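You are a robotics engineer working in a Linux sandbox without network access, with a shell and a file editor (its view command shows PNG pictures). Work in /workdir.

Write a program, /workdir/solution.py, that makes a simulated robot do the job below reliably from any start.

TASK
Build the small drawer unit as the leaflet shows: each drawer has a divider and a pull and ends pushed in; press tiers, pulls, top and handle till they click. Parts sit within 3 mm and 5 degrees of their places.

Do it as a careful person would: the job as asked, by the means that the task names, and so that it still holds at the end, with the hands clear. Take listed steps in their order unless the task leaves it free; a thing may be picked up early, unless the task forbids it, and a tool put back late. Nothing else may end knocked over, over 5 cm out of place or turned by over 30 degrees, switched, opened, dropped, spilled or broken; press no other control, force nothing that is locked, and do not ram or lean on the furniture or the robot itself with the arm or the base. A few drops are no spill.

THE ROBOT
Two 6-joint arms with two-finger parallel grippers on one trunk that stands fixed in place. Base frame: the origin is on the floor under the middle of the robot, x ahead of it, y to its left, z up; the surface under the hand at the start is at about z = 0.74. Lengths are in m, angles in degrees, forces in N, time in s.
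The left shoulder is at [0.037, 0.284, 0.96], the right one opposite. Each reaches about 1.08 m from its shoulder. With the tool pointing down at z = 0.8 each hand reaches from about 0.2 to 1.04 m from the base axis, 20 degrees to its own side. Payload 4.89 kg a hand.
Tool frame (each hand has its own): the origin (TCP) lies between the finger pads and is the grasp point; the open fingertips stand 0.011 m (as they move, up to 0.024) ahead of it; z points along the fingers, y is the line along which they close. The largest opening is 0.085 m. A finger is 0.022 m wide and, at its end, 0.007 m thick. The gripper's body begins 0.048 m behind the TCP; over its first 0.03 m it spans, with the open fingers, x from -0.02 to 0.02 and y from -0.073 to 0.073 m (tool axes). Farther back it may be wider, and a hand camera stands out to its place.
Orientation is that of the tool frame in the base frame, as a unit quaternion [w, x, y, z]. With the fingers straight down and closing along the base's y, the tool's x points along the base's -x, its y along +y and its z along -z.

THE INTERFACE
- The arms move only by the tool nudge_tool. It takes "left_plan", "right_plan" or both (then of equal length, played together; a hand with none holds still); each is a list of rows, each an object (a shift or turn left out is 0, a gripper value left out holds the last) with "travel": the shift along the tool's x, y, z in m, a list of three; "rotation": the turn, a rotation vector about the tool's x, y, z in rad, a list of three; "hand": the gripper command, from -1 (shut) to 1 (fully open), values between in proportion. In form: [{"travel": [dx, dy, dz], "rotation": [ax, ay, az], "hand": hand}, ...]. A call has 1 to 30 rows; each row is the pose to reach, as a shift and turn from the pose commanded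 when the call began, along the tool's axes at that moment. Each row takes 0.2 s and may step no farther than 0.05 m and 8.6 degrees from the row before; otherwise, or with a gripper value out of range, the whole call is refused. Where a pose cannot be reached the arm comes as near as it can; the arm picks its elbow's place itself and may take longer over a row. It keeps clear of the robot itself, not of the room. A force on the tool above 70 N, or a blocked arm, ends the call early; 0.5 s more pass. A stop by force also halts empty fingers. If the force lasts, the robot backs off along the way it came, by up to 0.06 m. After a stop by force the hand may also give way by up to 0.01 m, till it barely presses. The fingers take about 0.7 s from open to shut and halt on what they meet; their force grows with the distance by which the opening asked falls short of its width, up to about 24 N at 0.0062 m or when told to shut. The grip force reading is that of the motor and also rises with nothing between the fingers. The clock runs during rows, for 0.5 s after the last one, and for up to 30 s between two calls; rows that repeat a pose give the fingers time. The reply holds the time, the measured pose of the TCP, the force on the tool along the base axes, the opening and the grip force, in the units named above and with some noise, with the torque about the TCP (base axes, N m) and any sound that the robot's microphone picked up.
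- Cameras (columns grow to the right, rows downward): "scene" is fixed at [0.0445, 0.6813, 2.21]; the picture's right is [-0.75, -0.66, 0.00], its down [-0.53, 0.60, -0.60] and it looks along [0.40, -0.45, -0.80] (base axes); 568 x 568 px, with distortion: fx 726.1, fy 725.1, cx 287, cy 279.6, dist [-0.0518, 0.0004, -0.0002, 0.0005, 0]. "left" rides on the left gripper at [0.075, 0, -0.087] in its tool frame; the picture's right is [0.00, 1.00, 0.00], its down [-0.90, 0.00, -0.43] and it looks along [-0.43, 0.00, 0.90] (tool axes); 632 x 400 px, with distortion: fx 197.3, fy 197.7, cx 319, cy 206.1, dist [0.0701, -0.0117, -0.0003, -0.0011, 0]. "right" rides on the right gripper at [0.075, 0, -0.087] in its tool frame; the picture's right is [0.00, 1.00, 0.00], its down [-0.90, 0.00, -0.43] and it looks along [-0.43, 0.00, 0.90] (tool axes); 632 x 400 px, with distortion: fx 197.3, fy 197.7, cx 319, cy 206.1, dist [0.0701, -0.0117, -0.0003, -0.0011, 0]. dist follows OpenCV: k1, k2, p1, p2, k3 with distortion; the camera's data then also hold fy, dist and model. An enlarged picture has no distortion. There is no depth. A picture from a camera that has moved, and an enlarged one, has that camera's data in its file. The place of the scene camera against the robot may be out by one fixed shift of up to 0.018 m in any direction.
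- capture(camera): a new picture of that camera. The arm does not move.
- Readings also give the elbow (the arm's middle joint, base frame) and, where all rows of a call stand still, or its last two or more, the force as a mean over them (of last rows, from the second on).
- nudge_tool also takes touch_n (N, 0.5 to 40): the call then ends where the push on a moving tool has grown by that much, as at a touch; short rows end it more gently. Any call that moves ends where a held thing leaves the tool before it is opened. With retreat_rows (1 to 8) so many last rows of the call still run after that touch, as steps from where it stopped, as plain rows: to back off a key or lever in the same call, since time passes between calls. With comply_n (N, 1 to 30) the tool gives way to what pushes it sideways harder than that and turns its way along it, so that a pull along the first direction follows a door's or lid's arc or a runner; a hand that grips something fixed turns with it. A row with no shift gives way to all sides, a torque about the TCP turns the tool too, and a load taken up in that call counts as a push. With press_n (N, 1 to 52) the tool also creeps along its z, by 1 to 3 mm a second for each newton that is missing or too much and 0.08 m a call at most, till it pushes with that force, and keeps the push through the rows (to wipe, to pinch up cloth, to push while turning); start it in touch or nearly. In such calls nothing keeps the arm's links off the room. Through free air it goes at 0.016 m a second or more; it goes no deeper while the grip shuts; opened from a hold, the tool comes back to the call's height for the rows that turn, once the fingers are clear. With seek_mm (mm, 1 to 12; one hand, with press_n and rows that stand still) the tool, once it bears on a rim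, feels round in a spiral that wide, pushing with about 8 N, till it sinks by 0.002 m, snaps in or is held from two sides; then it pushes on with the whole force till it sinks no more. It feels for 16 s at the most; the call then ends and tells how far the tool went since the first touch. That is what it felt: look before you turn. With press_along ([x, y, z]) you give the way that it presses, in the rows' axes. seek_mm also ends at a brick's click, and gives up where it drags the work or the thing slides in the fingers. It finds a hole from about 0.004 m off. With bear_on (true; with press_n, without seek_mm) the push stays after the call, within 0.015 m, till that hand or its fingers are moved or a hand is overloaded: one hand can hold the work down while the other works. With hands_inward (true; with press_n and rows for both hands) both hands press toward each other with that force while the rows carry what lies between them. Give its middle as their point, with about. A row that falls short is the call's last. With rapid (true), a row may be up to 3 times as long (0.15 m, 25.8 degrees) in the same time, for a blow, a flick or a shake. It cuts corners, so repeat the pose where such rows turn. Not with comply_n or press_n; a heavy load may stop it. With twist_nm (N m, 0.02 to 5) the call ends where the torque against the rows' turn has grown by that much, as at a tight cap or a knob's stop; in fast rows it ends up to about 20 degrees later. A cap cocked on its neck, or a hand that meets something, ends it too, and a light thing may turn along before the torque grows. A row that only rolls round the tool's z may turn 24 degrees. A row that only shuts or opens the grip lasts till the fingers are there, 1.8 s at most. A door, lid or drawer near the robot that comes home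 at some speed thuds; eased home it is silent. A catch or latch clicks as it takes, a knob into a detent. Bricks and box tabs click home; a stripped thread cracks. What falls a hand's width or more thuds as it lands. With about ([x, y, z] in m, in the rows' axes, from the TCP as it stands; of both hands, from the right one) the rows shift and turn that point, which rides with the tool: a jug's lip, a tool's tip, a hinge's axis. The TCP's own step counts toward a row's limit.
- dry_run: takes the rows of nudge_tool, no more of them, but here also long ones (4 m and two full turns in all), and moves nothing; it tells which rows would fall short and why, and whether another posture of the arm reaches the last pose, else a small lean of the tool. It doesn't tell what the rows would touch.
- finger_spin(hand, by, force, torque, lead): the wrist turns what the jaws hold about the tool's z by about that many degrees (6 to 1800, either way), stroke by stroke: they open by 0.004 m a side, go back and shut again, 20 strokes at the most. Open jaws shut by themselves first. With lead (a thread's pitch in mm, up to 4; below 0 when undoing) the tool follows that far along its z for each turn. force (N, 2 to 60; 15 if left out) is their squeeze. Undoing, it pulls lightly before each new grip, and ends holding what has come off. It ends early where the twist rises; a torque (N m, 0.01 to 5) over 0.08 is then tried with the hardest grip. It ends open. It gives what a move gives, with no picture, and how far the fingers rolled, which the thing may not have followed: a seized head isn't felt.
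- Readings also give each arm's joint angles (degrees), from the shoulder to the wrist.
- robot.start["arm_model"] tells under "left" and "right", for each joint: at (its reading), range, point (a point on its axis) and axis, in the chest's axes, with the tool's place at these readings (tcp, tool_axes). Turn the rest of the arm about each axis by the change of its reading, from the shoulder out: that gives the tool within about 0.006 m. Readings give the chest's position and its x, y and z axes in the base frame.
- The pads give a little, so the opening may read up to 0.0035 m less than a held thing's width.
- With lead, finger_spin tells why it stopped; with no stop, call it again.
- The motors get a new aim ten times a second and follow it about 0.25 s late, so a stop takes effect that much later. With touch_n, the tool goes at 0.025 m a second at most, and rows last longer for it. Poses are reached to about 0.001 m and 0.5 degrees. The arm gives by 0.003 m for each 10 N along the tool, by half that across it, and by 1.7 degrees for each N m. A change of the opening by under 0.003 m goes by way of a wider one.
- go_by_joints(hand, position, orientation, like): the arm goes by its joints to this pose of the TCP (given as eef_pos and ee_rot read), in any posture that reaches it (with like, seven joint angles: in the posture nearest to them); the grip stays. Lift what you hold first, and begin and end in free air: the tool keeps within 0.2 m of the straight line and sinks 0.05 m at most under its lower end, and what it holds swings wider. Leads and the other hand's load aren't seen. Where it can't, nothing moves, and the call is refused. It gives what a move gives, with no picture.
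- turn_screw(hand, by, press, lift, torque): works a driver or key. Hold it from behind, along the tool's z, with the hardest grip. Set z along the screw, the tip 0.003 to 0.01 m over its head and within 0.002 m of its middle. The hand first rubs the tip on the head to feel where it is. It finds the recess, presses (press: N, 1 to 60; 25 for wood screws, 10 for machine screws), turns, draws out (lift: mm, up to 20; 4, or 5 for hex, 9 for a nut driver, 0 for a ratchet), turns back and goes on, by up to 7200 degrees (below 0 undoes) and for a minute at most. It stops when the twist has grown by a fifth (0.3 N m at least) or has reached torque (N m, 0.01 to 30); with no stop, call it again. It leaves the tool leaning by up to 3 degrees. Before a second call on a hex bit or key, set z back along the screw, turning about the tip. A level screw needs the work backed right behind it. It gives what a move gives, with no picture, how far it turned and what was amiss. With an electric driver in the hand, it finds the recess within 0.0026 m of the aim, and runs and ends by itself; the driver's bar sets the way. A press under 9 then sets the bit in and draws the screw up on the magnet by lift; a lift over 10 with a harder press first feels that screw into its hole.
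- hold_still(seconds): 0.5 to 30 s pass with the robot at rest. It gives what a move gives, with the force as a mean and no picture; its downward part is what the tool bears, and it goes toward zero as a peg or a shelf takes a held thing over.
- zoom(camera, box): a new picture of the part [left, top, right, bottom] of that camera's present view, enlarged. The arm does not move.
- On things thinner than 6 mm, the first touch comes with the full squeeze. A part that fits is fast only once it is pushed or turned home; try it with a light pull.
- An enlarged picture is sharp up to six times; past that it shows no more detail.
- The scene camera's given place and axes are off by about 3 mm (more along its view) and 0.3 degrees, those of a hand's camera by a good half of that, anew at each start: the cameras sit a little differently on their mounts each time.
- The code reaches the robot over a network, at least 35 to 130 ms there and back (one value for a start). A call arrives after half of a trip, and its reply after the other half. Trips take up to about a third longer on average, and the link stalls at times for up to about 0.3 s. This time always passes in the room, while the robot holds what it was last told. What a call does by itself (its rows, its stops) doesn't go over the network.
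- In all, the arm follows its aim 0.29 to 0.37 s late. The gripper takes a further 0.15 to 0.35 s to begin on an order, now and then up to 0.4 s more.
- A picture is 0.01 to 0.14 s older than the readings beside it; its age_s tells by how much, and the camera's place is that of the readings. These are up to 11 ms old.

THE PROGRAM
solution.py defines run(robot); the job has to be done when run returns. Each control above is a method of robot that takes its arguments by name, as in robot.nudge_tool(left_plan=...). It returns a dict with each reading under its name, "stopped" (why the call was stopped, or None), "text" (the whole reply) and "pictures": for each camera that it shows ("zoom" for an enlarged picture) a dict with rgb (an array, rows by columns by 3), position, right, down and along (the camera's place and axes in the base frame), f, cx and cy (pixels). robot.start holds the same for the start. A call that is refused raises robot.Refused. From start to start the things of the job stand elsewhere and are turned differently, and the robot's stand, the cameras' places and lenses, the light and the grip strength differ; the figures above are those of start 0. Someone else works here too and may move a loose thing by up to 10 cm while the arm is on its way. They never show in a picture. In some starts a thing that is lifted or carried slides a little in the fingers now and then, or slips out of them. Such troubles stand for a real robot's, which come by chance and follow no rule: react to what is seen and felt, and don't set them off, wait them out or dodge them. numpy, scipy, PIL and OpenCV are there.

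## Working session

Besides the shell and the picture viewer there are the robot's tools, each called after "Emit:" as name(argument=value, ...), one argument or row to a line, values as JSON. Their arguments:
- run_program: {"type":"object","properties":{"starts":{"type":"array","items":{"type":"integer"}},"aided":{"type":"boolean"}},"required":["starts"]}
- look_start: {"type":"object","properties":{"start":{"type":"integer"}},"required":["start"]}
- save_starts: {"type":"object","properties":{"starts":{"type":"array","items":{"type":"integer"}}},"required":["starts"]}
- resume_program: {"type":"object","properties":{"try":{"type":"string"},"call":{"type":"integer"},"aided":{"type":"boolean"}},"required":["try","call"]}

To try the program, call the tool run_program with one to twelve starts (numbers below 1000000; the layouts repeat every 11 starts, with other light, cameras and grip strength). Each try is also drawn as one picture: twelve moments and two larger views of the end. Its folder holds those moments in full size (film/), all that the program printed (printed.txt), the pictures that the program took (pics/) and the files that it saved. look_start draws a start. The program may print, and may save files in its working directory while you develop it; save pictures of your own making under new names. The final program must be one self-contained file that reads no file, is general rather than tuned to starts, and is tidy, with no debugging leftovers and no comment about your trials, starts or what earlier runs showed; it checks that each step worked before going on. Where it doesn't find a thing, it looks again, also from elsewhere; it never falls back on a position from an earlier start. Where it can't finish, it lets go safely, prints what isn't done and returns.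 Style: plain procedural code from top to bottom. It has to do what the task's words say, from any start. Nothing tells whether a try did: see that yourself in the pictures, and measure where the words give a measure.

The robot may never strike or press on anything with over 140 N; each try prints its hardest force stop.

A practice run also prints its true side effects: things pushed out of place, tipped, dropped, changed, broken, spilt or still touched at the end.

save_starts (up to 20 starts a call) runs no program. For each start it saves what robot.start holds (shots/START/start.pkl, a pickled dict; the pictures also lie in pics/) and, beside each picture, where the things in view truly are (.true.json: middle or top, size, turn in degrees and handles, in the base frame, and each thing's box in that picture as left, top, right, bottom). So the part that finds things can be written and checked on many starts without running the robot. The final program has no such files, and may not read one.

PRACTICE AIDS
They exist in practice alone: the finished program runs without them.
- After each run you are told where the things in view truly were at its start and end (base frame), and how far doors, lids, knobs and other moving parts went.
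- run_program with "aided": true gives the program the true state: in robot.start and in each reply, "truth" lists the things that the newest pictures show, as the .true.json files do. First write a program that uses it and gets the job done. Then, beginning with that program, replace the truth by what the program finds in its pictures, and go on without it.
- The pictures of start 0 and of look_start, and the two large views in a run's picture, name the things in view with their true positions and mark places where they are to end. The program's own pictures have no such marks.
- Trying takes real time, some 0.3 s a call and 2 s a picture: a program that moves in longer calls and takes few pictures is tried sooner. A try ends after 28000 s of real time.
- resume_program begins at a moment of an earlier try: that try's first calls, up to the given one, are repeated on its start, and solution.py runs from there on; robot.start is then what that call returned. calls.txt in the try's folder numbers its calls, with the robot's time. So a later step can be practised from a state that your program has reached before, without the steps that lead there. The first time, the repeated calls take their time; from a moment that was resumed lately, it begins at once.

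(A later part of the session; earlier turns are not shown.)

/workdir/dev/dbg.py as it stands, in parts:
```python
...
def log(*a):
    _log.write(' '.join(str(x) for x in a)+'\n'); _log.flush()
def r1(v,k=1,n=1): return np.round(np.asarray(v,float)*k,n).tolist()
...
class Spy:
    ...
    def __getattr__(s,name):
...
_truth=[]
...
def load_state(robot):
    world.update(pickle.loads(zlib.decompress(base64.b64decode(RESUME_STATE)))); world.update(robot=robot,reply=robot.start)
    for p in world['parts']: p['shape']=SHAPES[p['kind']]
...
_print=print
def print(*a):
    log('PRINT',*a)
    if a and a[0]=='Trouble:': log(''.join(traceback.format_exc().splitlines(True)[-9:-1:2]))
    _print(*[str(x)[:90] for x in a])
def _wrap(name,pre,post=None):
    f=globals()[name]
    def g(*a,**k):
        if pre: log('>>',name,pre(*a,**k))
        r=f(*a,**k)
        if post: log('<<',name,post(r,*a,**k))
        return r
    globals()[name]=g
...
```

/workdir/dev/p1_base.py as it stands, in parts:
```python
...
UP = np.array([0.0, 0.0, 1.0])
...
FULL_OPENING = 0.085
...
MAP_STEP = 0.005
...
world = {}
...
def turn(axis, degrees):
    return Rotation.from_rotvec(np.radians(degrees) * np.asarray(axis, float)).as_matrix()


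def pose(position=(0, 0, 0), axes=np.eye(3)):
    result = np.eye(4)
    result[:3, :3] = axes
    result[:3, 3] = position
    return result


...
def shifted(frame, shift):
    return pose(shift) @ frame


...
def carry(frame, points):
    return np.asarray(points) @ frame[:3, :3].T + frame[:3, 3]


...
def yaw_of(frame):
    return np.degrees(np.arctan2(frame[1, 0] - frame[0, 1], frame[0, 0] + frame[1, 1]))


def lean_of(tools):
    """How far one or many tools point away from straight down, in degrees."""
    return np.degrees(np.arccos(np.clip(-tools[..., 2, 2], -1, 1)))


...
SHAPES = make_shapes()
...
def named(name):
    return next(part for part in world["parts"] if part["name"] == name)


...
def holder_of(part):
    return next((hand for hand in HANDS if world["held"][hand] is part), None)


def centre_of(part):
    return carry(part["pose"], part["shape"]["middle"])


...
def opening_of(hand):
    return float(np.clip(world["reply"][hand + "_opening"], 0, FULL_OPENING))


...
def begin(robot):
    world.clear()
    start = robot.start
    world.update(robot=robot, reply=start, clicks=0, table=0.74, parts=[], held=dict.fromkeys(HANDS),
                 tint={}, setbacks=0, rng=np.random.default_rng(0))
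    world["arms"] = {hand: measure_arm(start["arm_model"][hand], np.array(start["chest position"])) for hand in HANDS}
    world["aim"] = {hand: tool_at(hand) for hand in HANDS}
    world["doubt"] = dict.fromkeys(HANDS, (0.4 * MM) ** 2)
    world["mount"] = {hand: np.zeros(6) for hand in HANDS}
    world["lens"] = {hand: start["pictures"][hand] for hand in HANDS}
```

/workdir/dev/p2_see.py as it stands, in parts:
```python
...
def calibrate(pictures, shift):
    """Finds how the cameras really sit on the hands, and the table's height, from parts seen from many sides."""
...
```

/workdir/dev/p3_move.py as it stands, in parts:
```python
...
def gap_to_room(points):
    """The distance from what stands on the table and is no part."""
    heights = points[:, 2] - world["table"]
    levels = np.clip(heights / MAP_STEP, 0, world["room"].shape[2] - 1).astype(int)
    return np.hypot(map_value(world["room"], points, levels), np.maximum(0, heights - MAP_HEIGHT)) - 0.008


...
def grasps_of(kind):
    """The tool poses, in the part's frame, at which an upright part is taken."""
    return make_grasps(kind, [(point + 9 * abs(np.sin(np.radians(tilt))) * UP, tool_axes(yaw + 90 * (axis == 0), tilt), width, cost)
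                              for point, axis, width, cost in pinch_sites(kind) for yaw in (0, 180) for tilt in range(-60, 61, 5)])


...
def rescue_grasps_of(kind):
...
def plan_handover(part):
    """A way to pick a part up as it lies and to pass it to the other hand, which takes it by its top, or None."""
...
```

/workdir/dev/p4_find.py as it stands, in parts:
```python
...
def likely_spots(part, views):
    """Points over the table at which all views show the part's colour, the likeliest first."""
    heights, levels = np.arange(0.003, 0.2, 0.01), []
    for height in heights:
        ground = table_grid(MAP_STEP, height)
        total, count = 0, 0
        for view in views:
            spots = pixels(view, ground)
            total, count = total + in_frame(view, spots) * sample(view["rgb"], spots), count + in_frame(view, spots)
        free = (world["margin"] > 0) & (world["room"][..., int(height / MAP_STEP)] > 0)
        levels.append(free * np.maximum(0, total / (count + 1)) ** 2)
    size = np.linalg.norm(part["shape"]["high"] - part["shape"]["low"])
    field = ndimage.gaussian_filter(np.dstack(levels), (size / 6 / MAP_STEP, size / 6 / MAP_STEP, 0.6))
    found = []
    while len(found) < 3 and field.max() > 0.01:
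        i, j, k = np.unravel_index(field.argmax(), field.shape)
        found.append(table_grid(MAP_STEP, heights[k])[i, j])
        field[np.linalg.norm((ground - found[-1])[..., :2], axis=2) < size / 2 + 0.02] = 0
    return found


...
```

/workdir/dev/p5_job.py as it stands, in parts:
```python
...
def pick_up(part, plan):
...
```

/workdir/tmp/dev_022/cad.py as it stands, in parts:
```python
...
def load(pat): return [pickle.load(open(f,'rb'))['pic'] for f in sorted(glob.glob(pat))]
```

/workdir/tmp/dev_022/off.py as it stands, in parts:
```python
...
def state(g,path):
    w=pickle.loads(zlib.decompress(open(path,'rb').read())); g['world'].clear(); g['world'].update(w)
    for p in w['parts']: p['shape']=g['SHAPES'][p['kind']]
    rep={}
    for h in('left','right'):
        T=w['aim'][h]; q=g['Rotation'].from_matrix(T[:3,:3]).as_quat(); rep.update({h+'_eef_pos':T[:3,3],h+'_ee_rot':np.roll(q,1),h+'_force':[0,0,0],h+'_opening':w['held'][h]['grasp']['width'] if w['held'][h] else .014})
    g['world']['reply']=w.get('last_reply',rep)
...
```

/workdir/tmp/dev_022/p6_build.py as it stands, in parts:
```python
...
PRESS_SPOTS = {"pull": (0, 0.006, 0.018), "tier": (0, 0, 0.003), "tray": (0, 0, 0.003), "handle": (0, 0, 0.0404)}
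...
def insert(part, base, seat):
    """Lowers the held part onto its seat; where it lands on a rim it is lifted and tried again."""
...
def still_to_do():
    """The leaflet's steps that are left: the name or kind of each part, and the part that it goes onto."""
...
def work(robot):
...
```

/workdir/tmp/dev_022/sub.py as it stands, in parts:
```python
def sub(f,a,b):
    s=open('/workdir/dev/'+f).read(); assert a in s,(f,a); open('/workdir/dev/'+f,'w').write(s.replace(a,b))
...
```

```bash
        part.update(pose=part["pose"] @ about, grip=part["grip"] @ about,
                    grasp=dict(part["grasp"], tool=about @ part["grasp"]["tool"]))
        raise RuntimeError("the %s faces the other way" % part["name"])
''')
cut('p5_job.py','''    if result["edges"] < 0.55:''','''    if not is_sound(result):''','''    for shift, swing in ((5, 10), (10, 20)):
        if result["edges"] < 0.55:
            wider = fit([part], pictures, tool @ pads, (shift, 0.4 * sag, shift, 2 * sag, swing, 1.5 * sag))
            result = wider if wider["edges"] > result["edges"] + 0.02 else result
''')
cut('p5_job.py','def pick_up','def set_down','''def fingers_hold(hand, grasp):
    return max(0.0007, grasp["width"] - 0.0045) < opening_of(hand) < grasp["width"] + 0.003


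def close_on(hand, part, grasp):
    set_fingers(hand, 0)
    if not fingers_hold(hand, grasp):
        set_fingers(hand, grasp["opening"])
        raise RuntimeError("the fingers did not close on the %s" % part["name"])
    part.update(base=None, astray=False, grip=inverse(grasp["tool"]), grasp=grasp)
    world["held"] = {each: part if each == hand else None for each in HANDS}


def pick_up(part, plan):
    """Takes a part and lifts it. For one that lies flat, the fingertips first feel for what it lies on."""
    hand, grasp, thought = plan["hand"], plan["grasp"], part["pose"]
    travel(hand, lifted(part, thought, thought @ grasp["tool"]), grasp["opening"])
    if not follow(part, [look(hand, [part], 0.02)]):
        raise RuntimeError("the %s is not where it was" % part["name"])
    distance, angle = apart(thought, part["pose"])
    if distance > 0.006 or angle > 5:
        raise RuntimeError("the %s has been moved" % part["name"])
    tool, heights = part["pose"] @ grasp["tool"], carry(part["pose"], part["shape"]["corners"])[:, 2]
    top, flat = lifted(part, part["pose"], tool), np.ptp(heights) < 0.009
    path = straight(world["aim"][hand], top) + straight(top, tool, 0.005) + straight(tool, shifted(tool, -0.007 * UP), 0.001) * flat
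    if play({hand: path}, touch_n=3 if flat else 5):
        if not flat or apart(tool_at(hand), tool)[0] > 0.008:
            raise RuntimeError("the fingers met something on their way to the %s" % part["name"])
        go(hand, shifted(world["aim"][hand], 1.2 * MM * UP))
    if flat:
        tool = world["aim"][hand]
        grasp = dict(grasp, tool=inverse(part["pose"]) @ tool)
    close_on(hand, part, grasp)
    clear = shifted(tool, UP * 0.016)
    above = within_reach(hand, shifted(tool, UP * max(0.045, world["table"] + 0.066 - heights.min())))
    if play({hand: straight(tool, clear, 0.004) + straight(clear, above, 0.02)}):
        raise RuntimeError("the %s could not be lifted" % part["name"])


def let_go(hand):
    part = world["held"][hand]
    if np.linalg.norm(force_on(hand)) > 2.5:
        go(hand, tool_at(hand), 0.004)
    world["held"][hand] = None
    set_fingers(hand, max(part["grasp"]["opening"], min(FULL_OPENING, opening_of(hand) + 0.008)))
    if go(hand, within_reach(hand, lifted(part, part["pose"], world["aim"][hand])), 0.01):
        raise RuntimeError("the hand could not draw back from the %s" % part["name"])


def hand_over(part, plan):
    """Passes a part from one hand to the other in the air."""
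    giver, second = plan["hand"], plan["second"]
    taker = OTHER[giver]
    if not holder_of(part):
        pick_up(part, plan)
    first, offer = part["grasp"], plan["place"] @ inverse(part["grip"])
    travel(giver, offer)
    travel(taker, plan["place"] @ second["tool"] @ pose(-0.15 * UP), second["opening"])
    if apart(world["aim"][giver], offer)[0] > 0.01 or go(taker, world["aim"][taker] @ pose(0.08 * UP), 0.02):
        raise RuntimeError("the hands could not meet")
    refit_in_hand(giver, [look(hand, [part]) for hand in HANDS])
    tool = part["pose"] @ second["tool"]
    near = tool @ pose(-0.05 * UP)
    if (not hands_fit(part, dict(first, tool=inverse(part["grip"])), second, 0.003)
            or play({taker: straight(world["aim"][taker], near, 0.01) + straight(near, tool, 0.004)}, touch_n=4)):
        go(taker, tool @ pose(-0.15 * UP), 0.02)
        raise RuntimeError("the other hand does not get at the %s" % part["name"])
    close_on(taker, part, second)
    set_fingers(giver, first["opening"])
    if any(go(hand, world["aim"][hand] @ pose(-0.1 * UP), 0.01) for hand in (giver, taker)):
        raise RuntimeError("the hands could not part")


''')
sub('p3_move.py','def hands_fit(part, first, second):','def hands_fit(part, first, second, gap=0.007):')
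sub('p3_move.py','boxes).min() < 0.007','boxes).min() < gap')
cut('p5_job.py','def set_down','    travel(hand, shifted(place','''def set_down(part, plan):
    """Takes a part to its place on the table."""
    hand, place = plan["hand"], plan["place"]
    if not holder_of(part):
        pick_up(part, plan)
''')
cut('p5_job.py','def free_places','    shape, taken','''def free_places(part):
    """Places on the table, off the building site, where the part may stand, by how little they cost."""
    site = named("grey tier")["pose"] if named("grey tier")["placed"] else world.get("site")
    keep_out = [] if site is None else [site_outline(site)]
''')
cut('p5_job.py','def park','def in_the_way','''def plan_parking(part, then=lambda moved: True):
    """A move that stands a part on a free place on the table, one at which then(part) holds, or None."""
    options = free_places(part) if part["kind"] in STEADY else []
    for _ in range(12):
        best = options[:400]
        plan = best and plan_move(part, [place for _, place in best], extra=[2 * cost for cost, _ in best], rescue=part["astray"])
        if not plan:
            options = options[400:]
        elif then(dict(part, pose=plan["place"], astray=False)):
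            return plan
        else:
            options = [(cost, place) for cost, place in options
                       if apart(place, plan["place"])[0] > 0.04 or apart(place, plan["place"])[1] > 45]
    return None


def lay_down(hand):
    """Lowers what a hand holds, however it hangs, onto a free place if one is in reach, and lets go."""
    part, tool = world["held"][hand], world["aim"][hand]
    hanging = centre_of(part)[2] - carry(part["pose"], part["shape"]["corners"])[:, 2].min()
    for _, place in free_places(dict(part, shape=SHAPES["tray"])) + free_places(part):
        over = shifted(tool, place[:3, 3] + (hanging + 0.07) * UP - centre_of(part))
        if (np.isfinite(strain(hand, over) + strain(hand, shifted(over, -0.07 * UP)))
                and clearance(over, opening_of(hand), others_than(part), part) > 0.008):
            travel(hand, over)
            break
    go(hand, shifted(world["aim"][hand], (world["table"] + hanging - centre_of(part)[2] - 0.02) * UP), 0.005, touch_n=3)
    part["astray"] = True
    let_go(hand)
    lose(part)


''')
sub('p5_job.py','''if not part["placed"] and part["kind"] != "rack" and part["base"] is None''','''if not part["placed"] and part["kind"] in STEADY and part["base"] is None''')
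# ---- p6
sub('p6_build.py','def plan_joining(part, base, steepest=35):','def plan_joining(part, base):')
sub('p6_build.py','plan_move(part, places, steepest, way_in(part["kind"]))','plan_move(part, places, 36, way_in(part["kind"]))')
sub('p6_build.py','''            refit_in_hand(hand, pictures)
            if not follow(base''','''            refit_in_hand(hand, pictures)
            if kind in TWO_FACED and attempt == 0:
                check_front(hand, pictures)
            if not follow(base''')
cut('p6_build.py','def inspect','def push_in','''def inspect(part, base, seat, hand):
    """Looks how a part lies on its base. Returns how far that is from its seat, in m and degrees, if it is seen."""
    pictures = [look(hand, [part], 0.03 if part["kind"] == "pull" else 0.015), look(OTHER[hand], [part, base])]
    follow(base, pictures)
    result = {"edges": -1.0}
    for height in (0, RIMS[part["kind"]]):
        place = base["pose"] @ seat @ pose(height * UP)
        if result["edges"] < 0.62:
            other = fit([dict(part, pose=place)], pictures, pose(carry(place, part["shape"]["middle"])), (1.2, 1.2, 1.5, 1.5, 1.5, 1))
            if other["edges"] > result["edges"] + 0.04:
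                result = dict(other, place=other["move"] @ place)
    if not is_sound(result, 0.35):
        return np.inf, np.inf
    mount(part, base, inverse(base["pose"]) @ result["place"])
    return apart(seat, part["seat"])


def join(part, base, plan):
    """Sets a part onto its base, presses it if it has to click, and checks how it sits."""
    hand, seat = plan["hand"], inverse(base["pose"]) @ plan["place"]
    clicking, clicks = part["kind"] in PRESS_SPOTS, world["clicks"]
    if not holder_of(part):
        pick_up(part, plan)
    insert(part, base, seat)
    distance, angle = inspect(part, base, seat, hand)
    if clicking and world["clicks"] <= clicks and distance < 0.004:
        distance, angle = inspect(part, base, seat, press(part))
    if world["clicks"] <= clicks and (distance > (0.0015 if clicking else 0.004) or angle > 4):
        raise RuntimeError("the %s does not sit right" % part["name"])
    part.update(placed=True, fast=clicking)
    if part["kind"] == "drawer":
        seat = upright(*part["seat"][:2, 3], seat[2, 3], yaw_of(part["seat"]))
    mount(part, base, seat)


''')
cut('p6_build.py','def lay_foundation',None,'''def rearrange(part, then=lambda moved: True):
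    """Makes one move toward having a part where then(part) holds: parks it, passes it over, or frees it of a neighbour."""
    plan = plan_parking(part, then)
    if plan:
        return set_down(part, plan)
    plan = plan_handover(part)
    if plan:
        return hand_over(part, plan)
    if holder_of(part):
        return lay_down(holder_of(part))
    skin = carry(part["pose"], part["shape"]["skin"])
    for other in sorted(others_than(part), key=lambda other: gap_to_parts(skin, [other], 0.06).min()):
        plan = not other["placed"] and gap_to_parts(skin, [other], 0.06).min() < 0.06 and plan_parking(other)
        if plan:
            return set_down(other, plan)
    raise RuntimeError("no hand gets at the %s" % part["name"])


def lay_foundation(grey):
    """Makes one move toward having the grey tier on a clear site."""
    if "site" not in world:
        world["site"] = choose_site()
    site = world["site"]
    if in_the_way(site):
        return rearrange(grey if holder_of(grey) else in_the_way(site)[0])
    plan = plan_move(grey, [site], rescue=grey["astray"])
    if plan is None:
        return rearrange(grey, lambda moved: plan_move(moved, [site]))
    set_down(grey, plan)
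    grey["placed"] = True


def advance(wanted, base):
    """Makes one move toward the next step. What is in a hand comes first, then what has fallen."""
    parts = [part for part in others_than() if wanted in (part["name"], part["kind"]) and not part["placed"]]
    if not parts:
        raise RuntimeError("no %s is to be seen" % wanted)
    urgent = [part for part in others_than() if holder_of(part)] or [
        part for part in others_than() if part["astray"] and (part["kind"] in STEADY or part["kind"] == wanted)]
    if urgent and all(urgent[0] is not part for part in parts):
        return rearrange(urgent[0])
    if base is None:
        return lay_foundation(parts[0])
    parts = urgent[:1] or [part for part in parts if part["base"] is base] or parts
    plans = [(plan_joining(part, base), part) for part in parts]
    if any(plan for plan, _ in plans):
        plan, part = min((each for each in plans if each[0]), key=lambda each: each[0]["cost"])
        return join(part, base, plan)
    blockers = in_the_way(named("grey tier")["pose"])
    if blockers and not urgent:
        return rearrange(blockers[0])
    return rearrange(parts[0], lambda moved: plan_joining(moved, base))


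def rest():
    """Takes both hands up and out of the way."""
    for hand in sorted(HANDS, key=lambda each: -world["aim"][each][2, 3]):
        travel(hand, resting_tool(hand))


def back_off():
    """Notes what has slipped out of the fingers, and draws the hands away from whatever they are close to."""
    for hand, part in world["held"].items():
        if part is not None:
            set_fingers(hand, 0)
            if opening_of(hand) < 0.0007:
                world["held"][hand], part["astray"] = None, True
                lose(part)
    for hand in sorted(HANDS, key=lambda each: world["held"][each] is not None):
        tool, load = tool_at(hand), world["held"][hand]
        if gap_between_arms(hand, tool, tool_at(OTHER[hand])) < 0:
            go(hand, tool @ pose(-0.1 * UP), 0.01, touch_n=20)
        elif clearance(tool, opening_of(hand), others_than(load), load) < 0.015:
            go(hand, within_reach(hand, shifted(tool, 0.06 * UP)), 0.006, touch_n=20)


def take_stock():
    """Finds out where everything is, at the start or after a step went wrong."""
    if "room" in world:
        back_off()
        for hand, part in world["held"].items():
            if part is not None and (world["setbacks"] > 1 or not fingers_hold(hand, part["grasp"])):
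                lay_down(hand)
        rest()
        pictures = survey()
    else:
        pictures = survey() + overview(CLOSE_VIEWS)
        calibrate(pictures, 3.0)
        for part in mounted_on(None):
            if part["pose"] is not None:
                confirm(part, pictures)
        calibrate(pictures, 1.0)
        map_obstacles(pictures)
    for part in mounted_on(None):
        if part["pose"] is None and part["kind"] != "rack":
            hunt(part, pictures)
    if all(part["pose"] is not None for part in world["parts"]):
        map_obstacles(pictures)


def run(robot):
    begin(robot)
    list_parts()
    work(robot, True)


def work(robot, unsure):
    left = ["pushing the drawers in"]
    for _ in range(70):
        try:
            if unsure:
                take_stock()
            steps = still_to_do()
            if steps:
                advance(*steps[0])
            else:
                drawers = drawers_out()
                if not drawers:
                    left = []
                    break
                for drawer in drawers:
                    push_in(drawer)
            unsure, world["setbacks"] = False, 0
        except (RuntimeError, ValueError, robot.Refused) as trouble:
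            print("Trouble:", trouble)
            unsure, world["setbacks"] = True, world["setbacks"] + 1
            if world["setbacks"] > 6:
                break
    for hand in HANDS:
        try:
            if world["held"][hand] is not None:
                lay_down(hand)
            travel(hand, resting_tool(hand))
        except (RuntimeError, robot.Refused) as trouble:
            print("Trouble:", trouble)
    left = [name for name, _ in still_to_do()] + left
    print("Not done: " + ", ".join(left) if left else "Done.")
''')
# ---- dbg
sub('dbg.py',"_wrap('set_down',lambda p,pl:(p['name'],show(pl)))","""_wrap('set_down',lambda p,pl:(p['name'],show(pl['place'])))
_wrap('hand_over',lambda p,pl:(p['name'],pl['hand'],show(pl['place']),show(pl['grasp']['tool']),show(pl['second']['tool'])))
_wrap('lay_down',lambda h:h)
def _hunt0(p,pics):
    save_state('hunt '+p['name']); return p['name']
_wrap('hunt',_hunt0,lambda r,p,pics:None if p['pose'] is None else (r1(centre_of(p),1000),'up',r1(p['pose'][2,:3],1,2),'yaw',round(yaw_of(p['pose']))))
_wrap('likely_spots',None,lambda r,p,v:r1(r,1000,0))
fit_freely=_hush(fit_freely)
_wrap('fit_freely',None,lambda r,p,pics,poses:(round(r[1],2),fit([dict(p,pose=r[0])],pics,r[0],(.1,.1,.1,.1,.1,.1))['edges']))""")
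sub('dbg.py',"'tilt',pl['grasp']['tilt'],'w',round(pl['grasp']['width']*1000,1),r1(pl['grasp']['tool'][:3,3],1000,0),round(float(pl['cost']),1)","'tilt',round(float(lean_of(p['pose']@pl['grasp']['tool']))),'w',round(pl['grasp']['width']*1000,1),r1(pl['grasp']['tool'][:3,3],1000,0),round(float(pl.get('cost',0)),1)")
sub('dbg.py',"_wrap('recover',lambda:save_state('recover'))","_wrap('take_stock',lambda:save_state('recover'))")
sub('full.py','work(robot)','work(robot,False)')
EOF
python tmp/ed.py && sed -i 's/>> recover/>> take_stock/' tmp/sum.py && python dev/build.py final && python -m pyflakes solution.py 2>&1 | head; grep -n "pose\"\] is None\|last" dev/p4_find.py | head
```

```text
python3.13: No module named pyflakes
41:    rack, last = named("rack"), part["last"]
45:        tops = proposals(top, pictures, world["table"] + top["pose"][2, 3], (last[:3, 3], 0.15), 8)
47:                     key=lambda each: apart(last, each)[1]) for place in tops]
178:        missing = [part for part in mounted_on(None) if part["pose"] is None and not part["astray"]]
183:        if part["placed"] and part["pose"] is None:
184:            put(part, part["last"])
```

```bash
cd /workdir && cat > tmp/ed.py <<'EOF'
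import sys; sys.path.insert(0,'dev')
from sub import *
sub('p6_build.py','''    clicking, clicks = part["kind"] in PRESS_SPOTS, world["clicks"]
    if not holder_of(part):
        pick_up(part, plan)
''','''    if not holder_of(part):
        pick_up(part, plan)
    clicking, clicks = part["kind"] in PRESS_SPOTS, world["clicks"]
''')
sub('p6_build.py','''        raise RuntimeError("the %s does not sit right" % part["name"])''','''        part["astray"] = True
        raise RuntimeError("the %s does not sit right" % part["name"])''')
sub('p6_build.py','part.update(placed=True, fast=clicking)','part.update(placed=True, fast=clicking, astray=False)')
sub('p6_build.py','    if "room" in world:','    if world["calibrated"]:')
sub('p6_build.py','''        calibrate(pictures, 1.0)
''','''        calibrate(pictures, 1.0)
        world["calibrated"] = True
''')
sub('p1_base.py','tint={}, setbacks=0, rng=','tint={}, room=np.ones((1, 1, 1)), calibrated=False, setbacks=0, rng=')
sub('p4_find.py','''        free = (world["margin"] > 0) & (world["room"][..., int(height / MAP_STEP)] > 0)
''','''        free = (world["margin"] > 0) * np.where(gap_to_room(ground.reshape(-1, 3)) > -0.006, 1, 0.1).reshape(count.shape)
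''')
sub('p5_job.py','np.ptp(heights) < 0.009','bool(np.ptp(heights) < 0.009)')
sub('dbg.py',"_wrap('likely_spots'","_wrap('evidence',None,None)\n_wrap('likely_spots'")
sub('dbg.py',"'yaw',round(yaw_of(p['pose']))))","'yaw',round(yaw_of(p['pose'])),'TRUE',[(t['name'],r1(t['centre'],1000,0),r1(t.get('size',0),1000,0)) for t in (_truth[0] if _truth else []) if 'centre' in t and p['kind'] in t['name'].split()[-1] and np.linalg.norm(np.array(t['centre'])-centre_of(p))<.08]))")
EOF
python tmp/ed.py; python -c "
import json; print(json.load(open('shots/0/pics/000_scene.true.json'))['things'][0])"
cat > dev/slip.py <<'EOF'
CHANCE=dict(tier=.35,drawer=.4,pull=.7,divider=.6,tray=.6,handle=.8)
_seen=set(); _r=[None]
class Slippy(Spy):
    def nudge_tool(s,**k):
        f=Spy.__getattr__(s,'nudge_tool'); keys=list(k)
        if len(keys)==1 and len(k[keys[0]])>=6 and _travel[0]:
            h=keys[0][:-5]; p=world['held'][h]
            if p is not None and p['name'] not in _seen:
                _seen.add(p['name'])
                if _r[0].random()<CHANCE[p['kind']]:
                    rows=[dict(r) for r in k[keys[0]]]; n=int(_r[0].integers(0,len(rows)-2)); rows=rows[:n+5]
                    rows[n]['hand']=min(1,2*(opening_of(h)+.007)/FULL_OPENING-1); log('PRINT DROP',p['name'],n)
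                    f(**{keys[0]:rows}); f(**{keys[0]:[{'hand':min(1,2*(p['grasp']['width']+.012)/FULL_OPENING-1)}]})
                    return dict(f(**{keys[0]:[{'hand':-1}]}),stopped='the held thing left the tool')
        return f(**k)
_travel=[0]; _tr=travel
def travel(*a,**k):
    _travel[0]=1
    try: return _tr(*a,**k)
    finally: _travel[0]=0
_run=run
def run(robot):
    _r[0]=np.random.default_rng(int(robot.start['pictures']['left']['rgb'].sum()))
    robot=Slippy(robot)
    try:
        if RESUME_STATE: load_state(robot); work(robot,False)
        else: _run(robot)
    except Exception: log(traceback.format_exc()); _print('CRASH')
    log('== end real %.0f'%(time.time()-_t0))
EOF
python dev/build.py slip
cat > tmp/t1.py <<'EOF'
import sys,time; sys.path.insert(0,'tmp')
from ba import *
state(g,'runs/022_start25/state_136.pkl'); world.update(setbacks=0)
for p in world['parts']: p.update(astray=False,last=None)
for k in SHAPES:
    if k!='rack': t=time.time(); print(k,len(grasps_of(k)),len(rescue_grasps_of(k)),round(time.time()-t,1))
def rest(p,axes,x,y):
    T=pose((x,y,0),axes); return shifted(T,(world['table']-carry(T,p['shape']['skin'])[:,2].min())*UP)
wanted,base=still_to_do()[0]
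for name,ax,an in(('pull 3',(1,0,0),-90),('pull 3',(1,0,0),180),('pull 3',(0,1,0),90),('pull 3',(1,0,0),90),('divider 3',(1,0,0),90),('handle',(1,0,0),90),('drawer 1',(0,1,0),90),('top tray',(1,0,0),180)):
  for x,y,yaw in((.72,-.2,20),(.9,-.15,110)):
    p=named(name); old=dict(p); p.update(base=None,astray=True,pose=rest(p,turn(UP,yaw)@turn(ax,an),x,y)); t=time.time()
    a=plan_parking(p); t1=time.time(); b=None if a else plan_handover(p)
    print(name,ax,an,'park',a and (a['hand'],a['grasp']['width'],round(lean_of(p['pose']@a['grasp']['tool'])),round(lean_of(a['place']@a['grasp']['tool']))),round(t1-t,1),
      'pass',b and (b['hand'],b['grasp']['width'],b['second']['width'],(b['place'][:3,3]*1000).round().tolist(),[round(lean_of(b['place']@b[k]['tool'])) for k in('grasp','second')]),round(time.time()-t1,1),flush=True)
    p.update(old)
EOF
python tmp/t1.py
```

```text
{'name': 'grey tier', 'centre': [0.856, -0.133, 0.765], 'size': [0.116, 0.13, 0.05], 'yaw': 89.0, 'tilt': 0, 'foot_top_z': [0.74, 0.79], 'box': [242, 221, 292, 275]}
tier 290 554 7.0
drawer 372 392 5.6
pull 126 470 1.0
divider 246 908 0.5
tray 468 120 5.3
handle 200 372 1.3
pull 3 (1, 0, 0) -90 park ('right', 0.0318, 30, 60) 12.7 pass None 0.0
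pull 3 (1, 0, 0) -90 park ('right', 0.0318, 30, 60) 14.9 pass None 0.0
pull 3 (1, 0, 0) 180 park None 12.0 pass ('right', 0.024, 0.0318, [700.0, -72.0, 944.0], [71, 64]) 0.1
pull 3 (1, 0, 0) 180 park None 12.2 pass ('right', 0.024, 0.0318, [883.0, 18.0, 909.0], [69, 66]) 0.1
pull 3 (0, 1, 0) 90 park None 36.5 pass None 4.2
pull 3 (0, 1, 0) 90 park ('right', 0.024, 30, 60) 14.5 pass None 0.0
pull 3 (1, 0, 0) 90 park ('right', 0.0318, 60, 30) 11.6 pass None 0.0
pull 3 (1, 0, 0) 90 park None 12.3 pass ('right', 0.0178, 0.0318, [857.0, 26.0, 892.0], [49, 57]) 0.1
divider 3 (1, 0, 0) 90 park None 0.0 pass ('right', 0.03, 0.0029, [705.0, 30.0, 872.0], [63, 35]) 0.3
divider 3 (1, 0, 0) 90 park None 0.0 pass ('right', 0.03, 0.0029, [742.0, 55.0, 870.0], [41, 49]) 0.3
handle (1, 0, 0) 90 park None 0.0 pass ('right', 0.0714, 0.0106, [734.0, -15.0, 896.0], [39, 55]) 0.2
handle (1, 0, 0) 90 park None 0.0 pass ('right', 0.0714, 0.0106, [710.0, -216.0, 865.0], [43, 63]) 0.1
drawer 1 (0, 1, 0) 90 park None 5.4 pass None 0.0
drawer 1 (0, 1, 0) 90 park None 8.3 pass None 0.3
top tray (1, 0, 0) 180 park None 4.1 pass None 0.0
top tray (1, 0, 0) 180 park None 4.4 pass None 0.0
```

```bash
cd /workdir && ls && ls dev tmp && wc -l dev/*.py solution.py && cat dev/build.py dev/slip.py dev/dbg.py
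```

```text
dev
pics
runs
shots
solution.py
start0
tmp
dev:
base0.py
build.py
cad.py
dbg.py
e1.py
e2.py
e3.py
e4.py
e5.py
e6.py
e7.py
fit1.py
fit2.py
full.py
off.py
ortho.py
p1_base.py
p2_see.py
p3_move.py
p4_find.py
p5_job.py
p6_build.py
slip.py
sub.py

tmp:
a.png
b.png
ba.py
ba2.py
ba3.py
ba_018_start1.pkl
ba_018_start5.pkl
c.png
c1.py
c2.py
col.py
d2.py
d3.py
d4.py
d5.py
d6.py
d7.py
d8.py
d9.py
det.py
det2.py
dev_021
dev_022
ed.py
ev.py
ev2.py
fl.py
h.py
h0.png
h1.png
h10.png
h2.png
h3.png
h4.png
h5.png
h6.png
h7.png
h8.png
h9.png
hd.py
hd2.py
lay.py
loc.py
mont.py
o1
o2
pv.py
r1.py
rows_1.pkl
rows_5.pkl
sc0.png
sc1.png
seek.py
site.py
sum.py
t1.py
w0.pkl
w1.pkl
w10.pkl
w2.pkl
w3.pkl
w4.pkl
w5.pkl
w6.pkl
w7.pkl
w8.pkl
w9.pkl
    42 dev/base0.py
    11 dev/build.py
   123 dev/cad.py
    95 dev/dbg.py
    58 dev/e1.py
    17 dev/e2.py
    40 dev/e3.py
    21 dev/e4.py
    60 dev/e5.py
    58 dev/e6.py
    32 dev/e7.py
    11 dev/fit1.py
    13 dev/fit2.py
     8 dev/full.py
    61 dev/off.py
    17 dev/ortho.py
   440 dev/p1_base.py
   398 dev/p2_see.py
   330 dev/p3_move.py
   188 dev/p4_find.py
   222 dev/p5_job.py
   324 dev/p6_build.py
    29 dev/slip.py
     4 dev/sub.py
  2040 solution.py
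  4642 total
import sys,base64,glob
# usage: build.py tail [try call]
parts=['p1_base','p2_see','p3_move','p4_find','p5_job','p6_build']
import os
s='\n\n'.join(open(f'/workdir/dev/{p}.py').read() for p in parts if os.path.exists(f'/workdir/dev/{p}.py'))
if sys.argv[1]!='final':
    st='None'; call=0
    if len(sys.argv)>2:
        call=int(sys.argv[3]); st=repr(base64.b64encode(open(glob.glob(f'/workdir/runs/{sys.argv[2]}*/state_{call:03d}.pkl')[0],'rb').read()).decode())
    s+=f'\n\nRESUME_CALL={call}\nRESUME_STATE={st}\n'+open('/workdir/dev/dbg.py').read()+open(f'/workdir/dev/{sys.argv[1]}.py').read()
open('/workdir/solution.py','w').write(s); compile(s,'s','exec')
CHANCE=dict(tier=.35,drawer=.4,pull=.7,divider=.6,tray=.6,handle=.8)
_seen=set(); _r=[None]
class Slippy(Spy):
    def nudge_tool(s,**k):
        f=Spy.__getattr__(s,'nudge_tool'); keys=list(k)
        if len(keys)==1 and len(k[keys[0]])>=6 and _travel[0]:
            h=keys[0][:-5]; p=world['held'][h]
            if p is not None and p['name'] not in _seen:
                _seen.add(p['name'])
                if _r[0].random()<CHANCE[p['kind']]:
                    rows=[dict(r) for r in k[keys[0]]]; n=int(_r[0].integers(0,len(rows)-2)); rows=rows[:n+5]
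                    rows[n]['hand']=min(1,2*(opening_of(h)+.007)/FULL_OPENING-1); log('PRINT DROP',p['name'],n)
                    f(**{keys[0]:rows}); f(**{keys[0]:[{'hand':min(1,2*(p['grasp']['width']+.012)/FULL_OPENING-1)}]})
                    return dict(f(**{keys[0]:[{'hand':-1}]}),stopped='the held thing left the tool')
        return f(**k)
_travel=[0]; _tr=travel
def travel(*a,**k):
    _travel[0]=1
    try: return _tr(*a,**k)
    finally: _travel[0]=0
_run=run
def run(robot):
    _r[0]=np.random.default_rng(int(robot.start['pictures']['left']['rgb'].sum()))
    robot=Slippy(robot)
    try:
        if RESUME_STATE: load_state(robot); work(robot,False)
        else: _run(robot)
    except Exception: log(traceback.format_exc()); _print('CRASH')
    log('== end real %.0f'%(time.time()-_t0))
# ---- development harness
import pickle,time,traceback,re,base64,zlib
_log=open('log.txt','w'); _n=[RESUME_CALL]; _t0=time.time()
def log(*a):
    _log.write(' '.join(str(x) for x in a)+'\n'); _log.flush()
def r1(v,k=1,n=1): return np.round(np.asarray(v,float)*k,n).tolist()
def show(T): return r1(T[:3,3],1000)+r1(np.degrees(unscrew(T)[3:]),1,2)
class Spy:
    def __init__(s,robot): s.r=robot; s.start=robot.start; s.Refused=robot.Refused
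    def __getattr__(s,name):
        f=getattr(s.r,name)
        def call(**k):
            rep=f(**k); _n[0]+=1
            if 'truth' in rep: _truth[:]=[rep['truth']]
            if name!='zoom':
                hands=[h for h in HANDS if h+'_plan' in k]; t=rep['text']
                snd=' '.join(l for l in t.split('\n') if 'sound' in l.lower() or 'heard' in l.lower())
                log('#%d t%.1f'%(_n[0],rep['clock']),*['%s[%d] %s F%s o%.1f'%(h[0],len(k[h+'_plan']),r1(rep[h+'_eef_pos'],1000),r1(rep.get(h+'_mean force',rep[h+'_force'])),1000*rep[h+'_opening']) for h in hands],
                    {a:b for a,b in k.items() if 'plan' not in a and a!='press_along'} or '',('STOP:'+rep['stopped'][:110]) if rep['stopped'] else '',snd)
            return rep
        return call
_truth=[]
def save_state(tag):
    w={k:v for k,v in world.items() if k not in('robot','reply')}
    w['last_reply']={k:v for k,v in world['reply'].items() if k not in('pictures','truth')}
    w['lens']={h:dict(v,rgb=np.zeros(v['rgb'].shape,np.uint8)) for h,v in w['lens'].items()}
    open('state_%03d.pkl'%_n[0],'wb').write(zlib.compress(pickle.dumps(w))); log('== state',_n[0],tag,'real %.0f'%(time.time()-_t0))
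def load_state(robot):
    world.update(pickle.loads(zlib.decompress(base64.b64decode(RESUME_STATE)))); world.update(robot=robot,reply=robot.start)
    for p in world['parts']: p['shape']=SHAPES[p['kind']]
_fit=fit; _quiet=[0]; _k=[0]
def fit(parts,pictures,frame,spread,rough=False):
    r=_fit(parts,pictures,frame,spread,rough)
    if not _quiet[0]:
        _k[0]+=1; d=inverse(frame)@r['move']@frame
        log('  fit%d'%_k[0],'+'.join(p['name'] for p in parts),[p['hand'][0] for p in pictures],'e%.2f c%.2f'%(r['edges'],r['colour']),[len(p[1]) for p in r['pairs']],show(d))
        ims=[]
        for pic in pictures[:3]:
            im=(255*(pic['rgb']/255.)**.7).astype(np.uint8)[...,::-1].copy()
            P,uv,n=edge_samples(parts,r['move'],pic,2)
            if len(P)>1:
                st,pl=edge_peaks(pic,uv,n,3)
                for p,o in zip(uv,(st*np.exp(-.5*(pl/.8)**2)).max(1)): cv2.circle(im,tuple(np.round(p*4).astype(int)),2,(0,255,0) if o>.35 else (0,0,255),-1,cv2.LINE_AA,2)
            ims.append(cv2.resize(im,(632,400)))
        cv2.imwrite('fit%03d.jpg'%_k[0],np.hstack(ims),[1,85])
    return r
def _hush(f):
    def g(*a,**k):
        _quiet[0]+=1
        try: return f(*a,**k)
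        finally: _quiet[0]-=1
    return g
best_pose=_hush(best_pose); calibrate=_hush(calibrate)

_snap=snap; _meta=[]
def snap(hand,box):
    p=_snap(hand,box); _meta.append(dict({k:v for k,v in p.items() if k!='rgb'},call=_n[0],parts=[(q['name'],q['pose']) for q in world['parts']])); pickle.dump(_meta,open('meta.pkl','wb')); return p
_print=print
def print(*a):
    log('PRINT',*a)
    if a and a[0]=='Trouble:': log(''.join(traceback.format_exc().splitlines(True)[-9:-1:2]))
    _print(*[str(x)[:90] for x in a])
def _wrap(name,pre,post=None):
    f=globals()[name]
    def g(*a,**k):
        if pre: log('>>',name,pre(*a,**k))
        r=f(*a,**k)
        if post: log('<<',name,post(r,*a,**k))
        return r
    globals()[name]=g
def _adv(w,b):
    save_state(w); return w
_wrap('advance',_adv)
_wrap('pick_up',lambda p,pl:(p['name'],pl['hand'],'tilt',round(float(lean_of(p['pose']@pl['grasp']['tool']))),'w',round(pl['grasp']['width']*1000,1),r1(pl['grasp']['tool'][:3,3],1000,0),round(float(pl.get('cost',0)),1)))
_wrap('set_down',lambda p,pl:(p['name'],show(pl['place'])))
_wrap('hand_over',lambda p,pl:(p['name'],pl['hand'],show(pl['place']),show(pl['grasp']['tool']),show(pl['second']['tool'])))
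_wrap('lay_down',lambda h:h)
def _hunt0(p,pics):
    save_state('hunt '+p['name']); return p['name']
_wrap('hunt',_hunt0,lambda r,p,pics:None if p['pose'] is None else (r1(centre_of(p),1000),'up',r1(p['pose'][2,:3],1,2),'yaw',round(yaw_of(p['pose'])),'TRUE',[(t['name'],r1(t['centre'],1000,0),r1(t.get('size',0),1000,0)) for t in (_truth[0] if _truth else []) if 'centre' in t and p['kind'] in t['name'].split()[-1] and np.linalg.norm(np.array(t['centre'])-centre_of(p))<.08]))
_wrap('evidence',None,None)
_wrap('likely_spots',None,lambda r,p,v:r1(r,1000,0))
fit_freely=_hush(fit_freely)
_wrap('fit_freely',None,lambda r,p,pics,poses:(round(r[1],2),fit([dict(p,pose=r[0])],pics,r[0],(.1,.1,.1,.1,.1,.1))['edges']))
_wrap('press',lambda p:p['name'])
_wrap('push_in',lambda p:(p['name'],show(p['seat'])))
_wrap('inspect',None,lambda r,p,b,s,h:(p['name'],show(inverse(s)@p['seat'])))
_wrap('refit_in_hand',None,lambda r,h,pics:show(world['held'][h]['grip']@world['held'][h]['grasp']['tool']))
_wrap('drawers_out',None,lambda r:[show(p['seat']) for p in world['parts'] if p['kind']=='drawer'])
_wrap('survey',lambda:'',lambda r:[(p['name'],None if p['pose'] is None else r1(p['pose'][:3,3],1000,0)+[round(yaw_of(p['pose']))]) for p in mounted_on(None)])
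_wrap('take_stock',lambda:save_state('recover'))
_wrap('guide',None,lambda r,h,places,*a,**k:show(inverse(places[-1])@world['held'][h]['pose']) if world['held'][h] else '')
_best=best_pose
def best_pose(part,pictures,poses):
    r=_best(part,pictures,poses); log('  best',part['name'],len(poses),'q%.2f'%r[1]); return r
```

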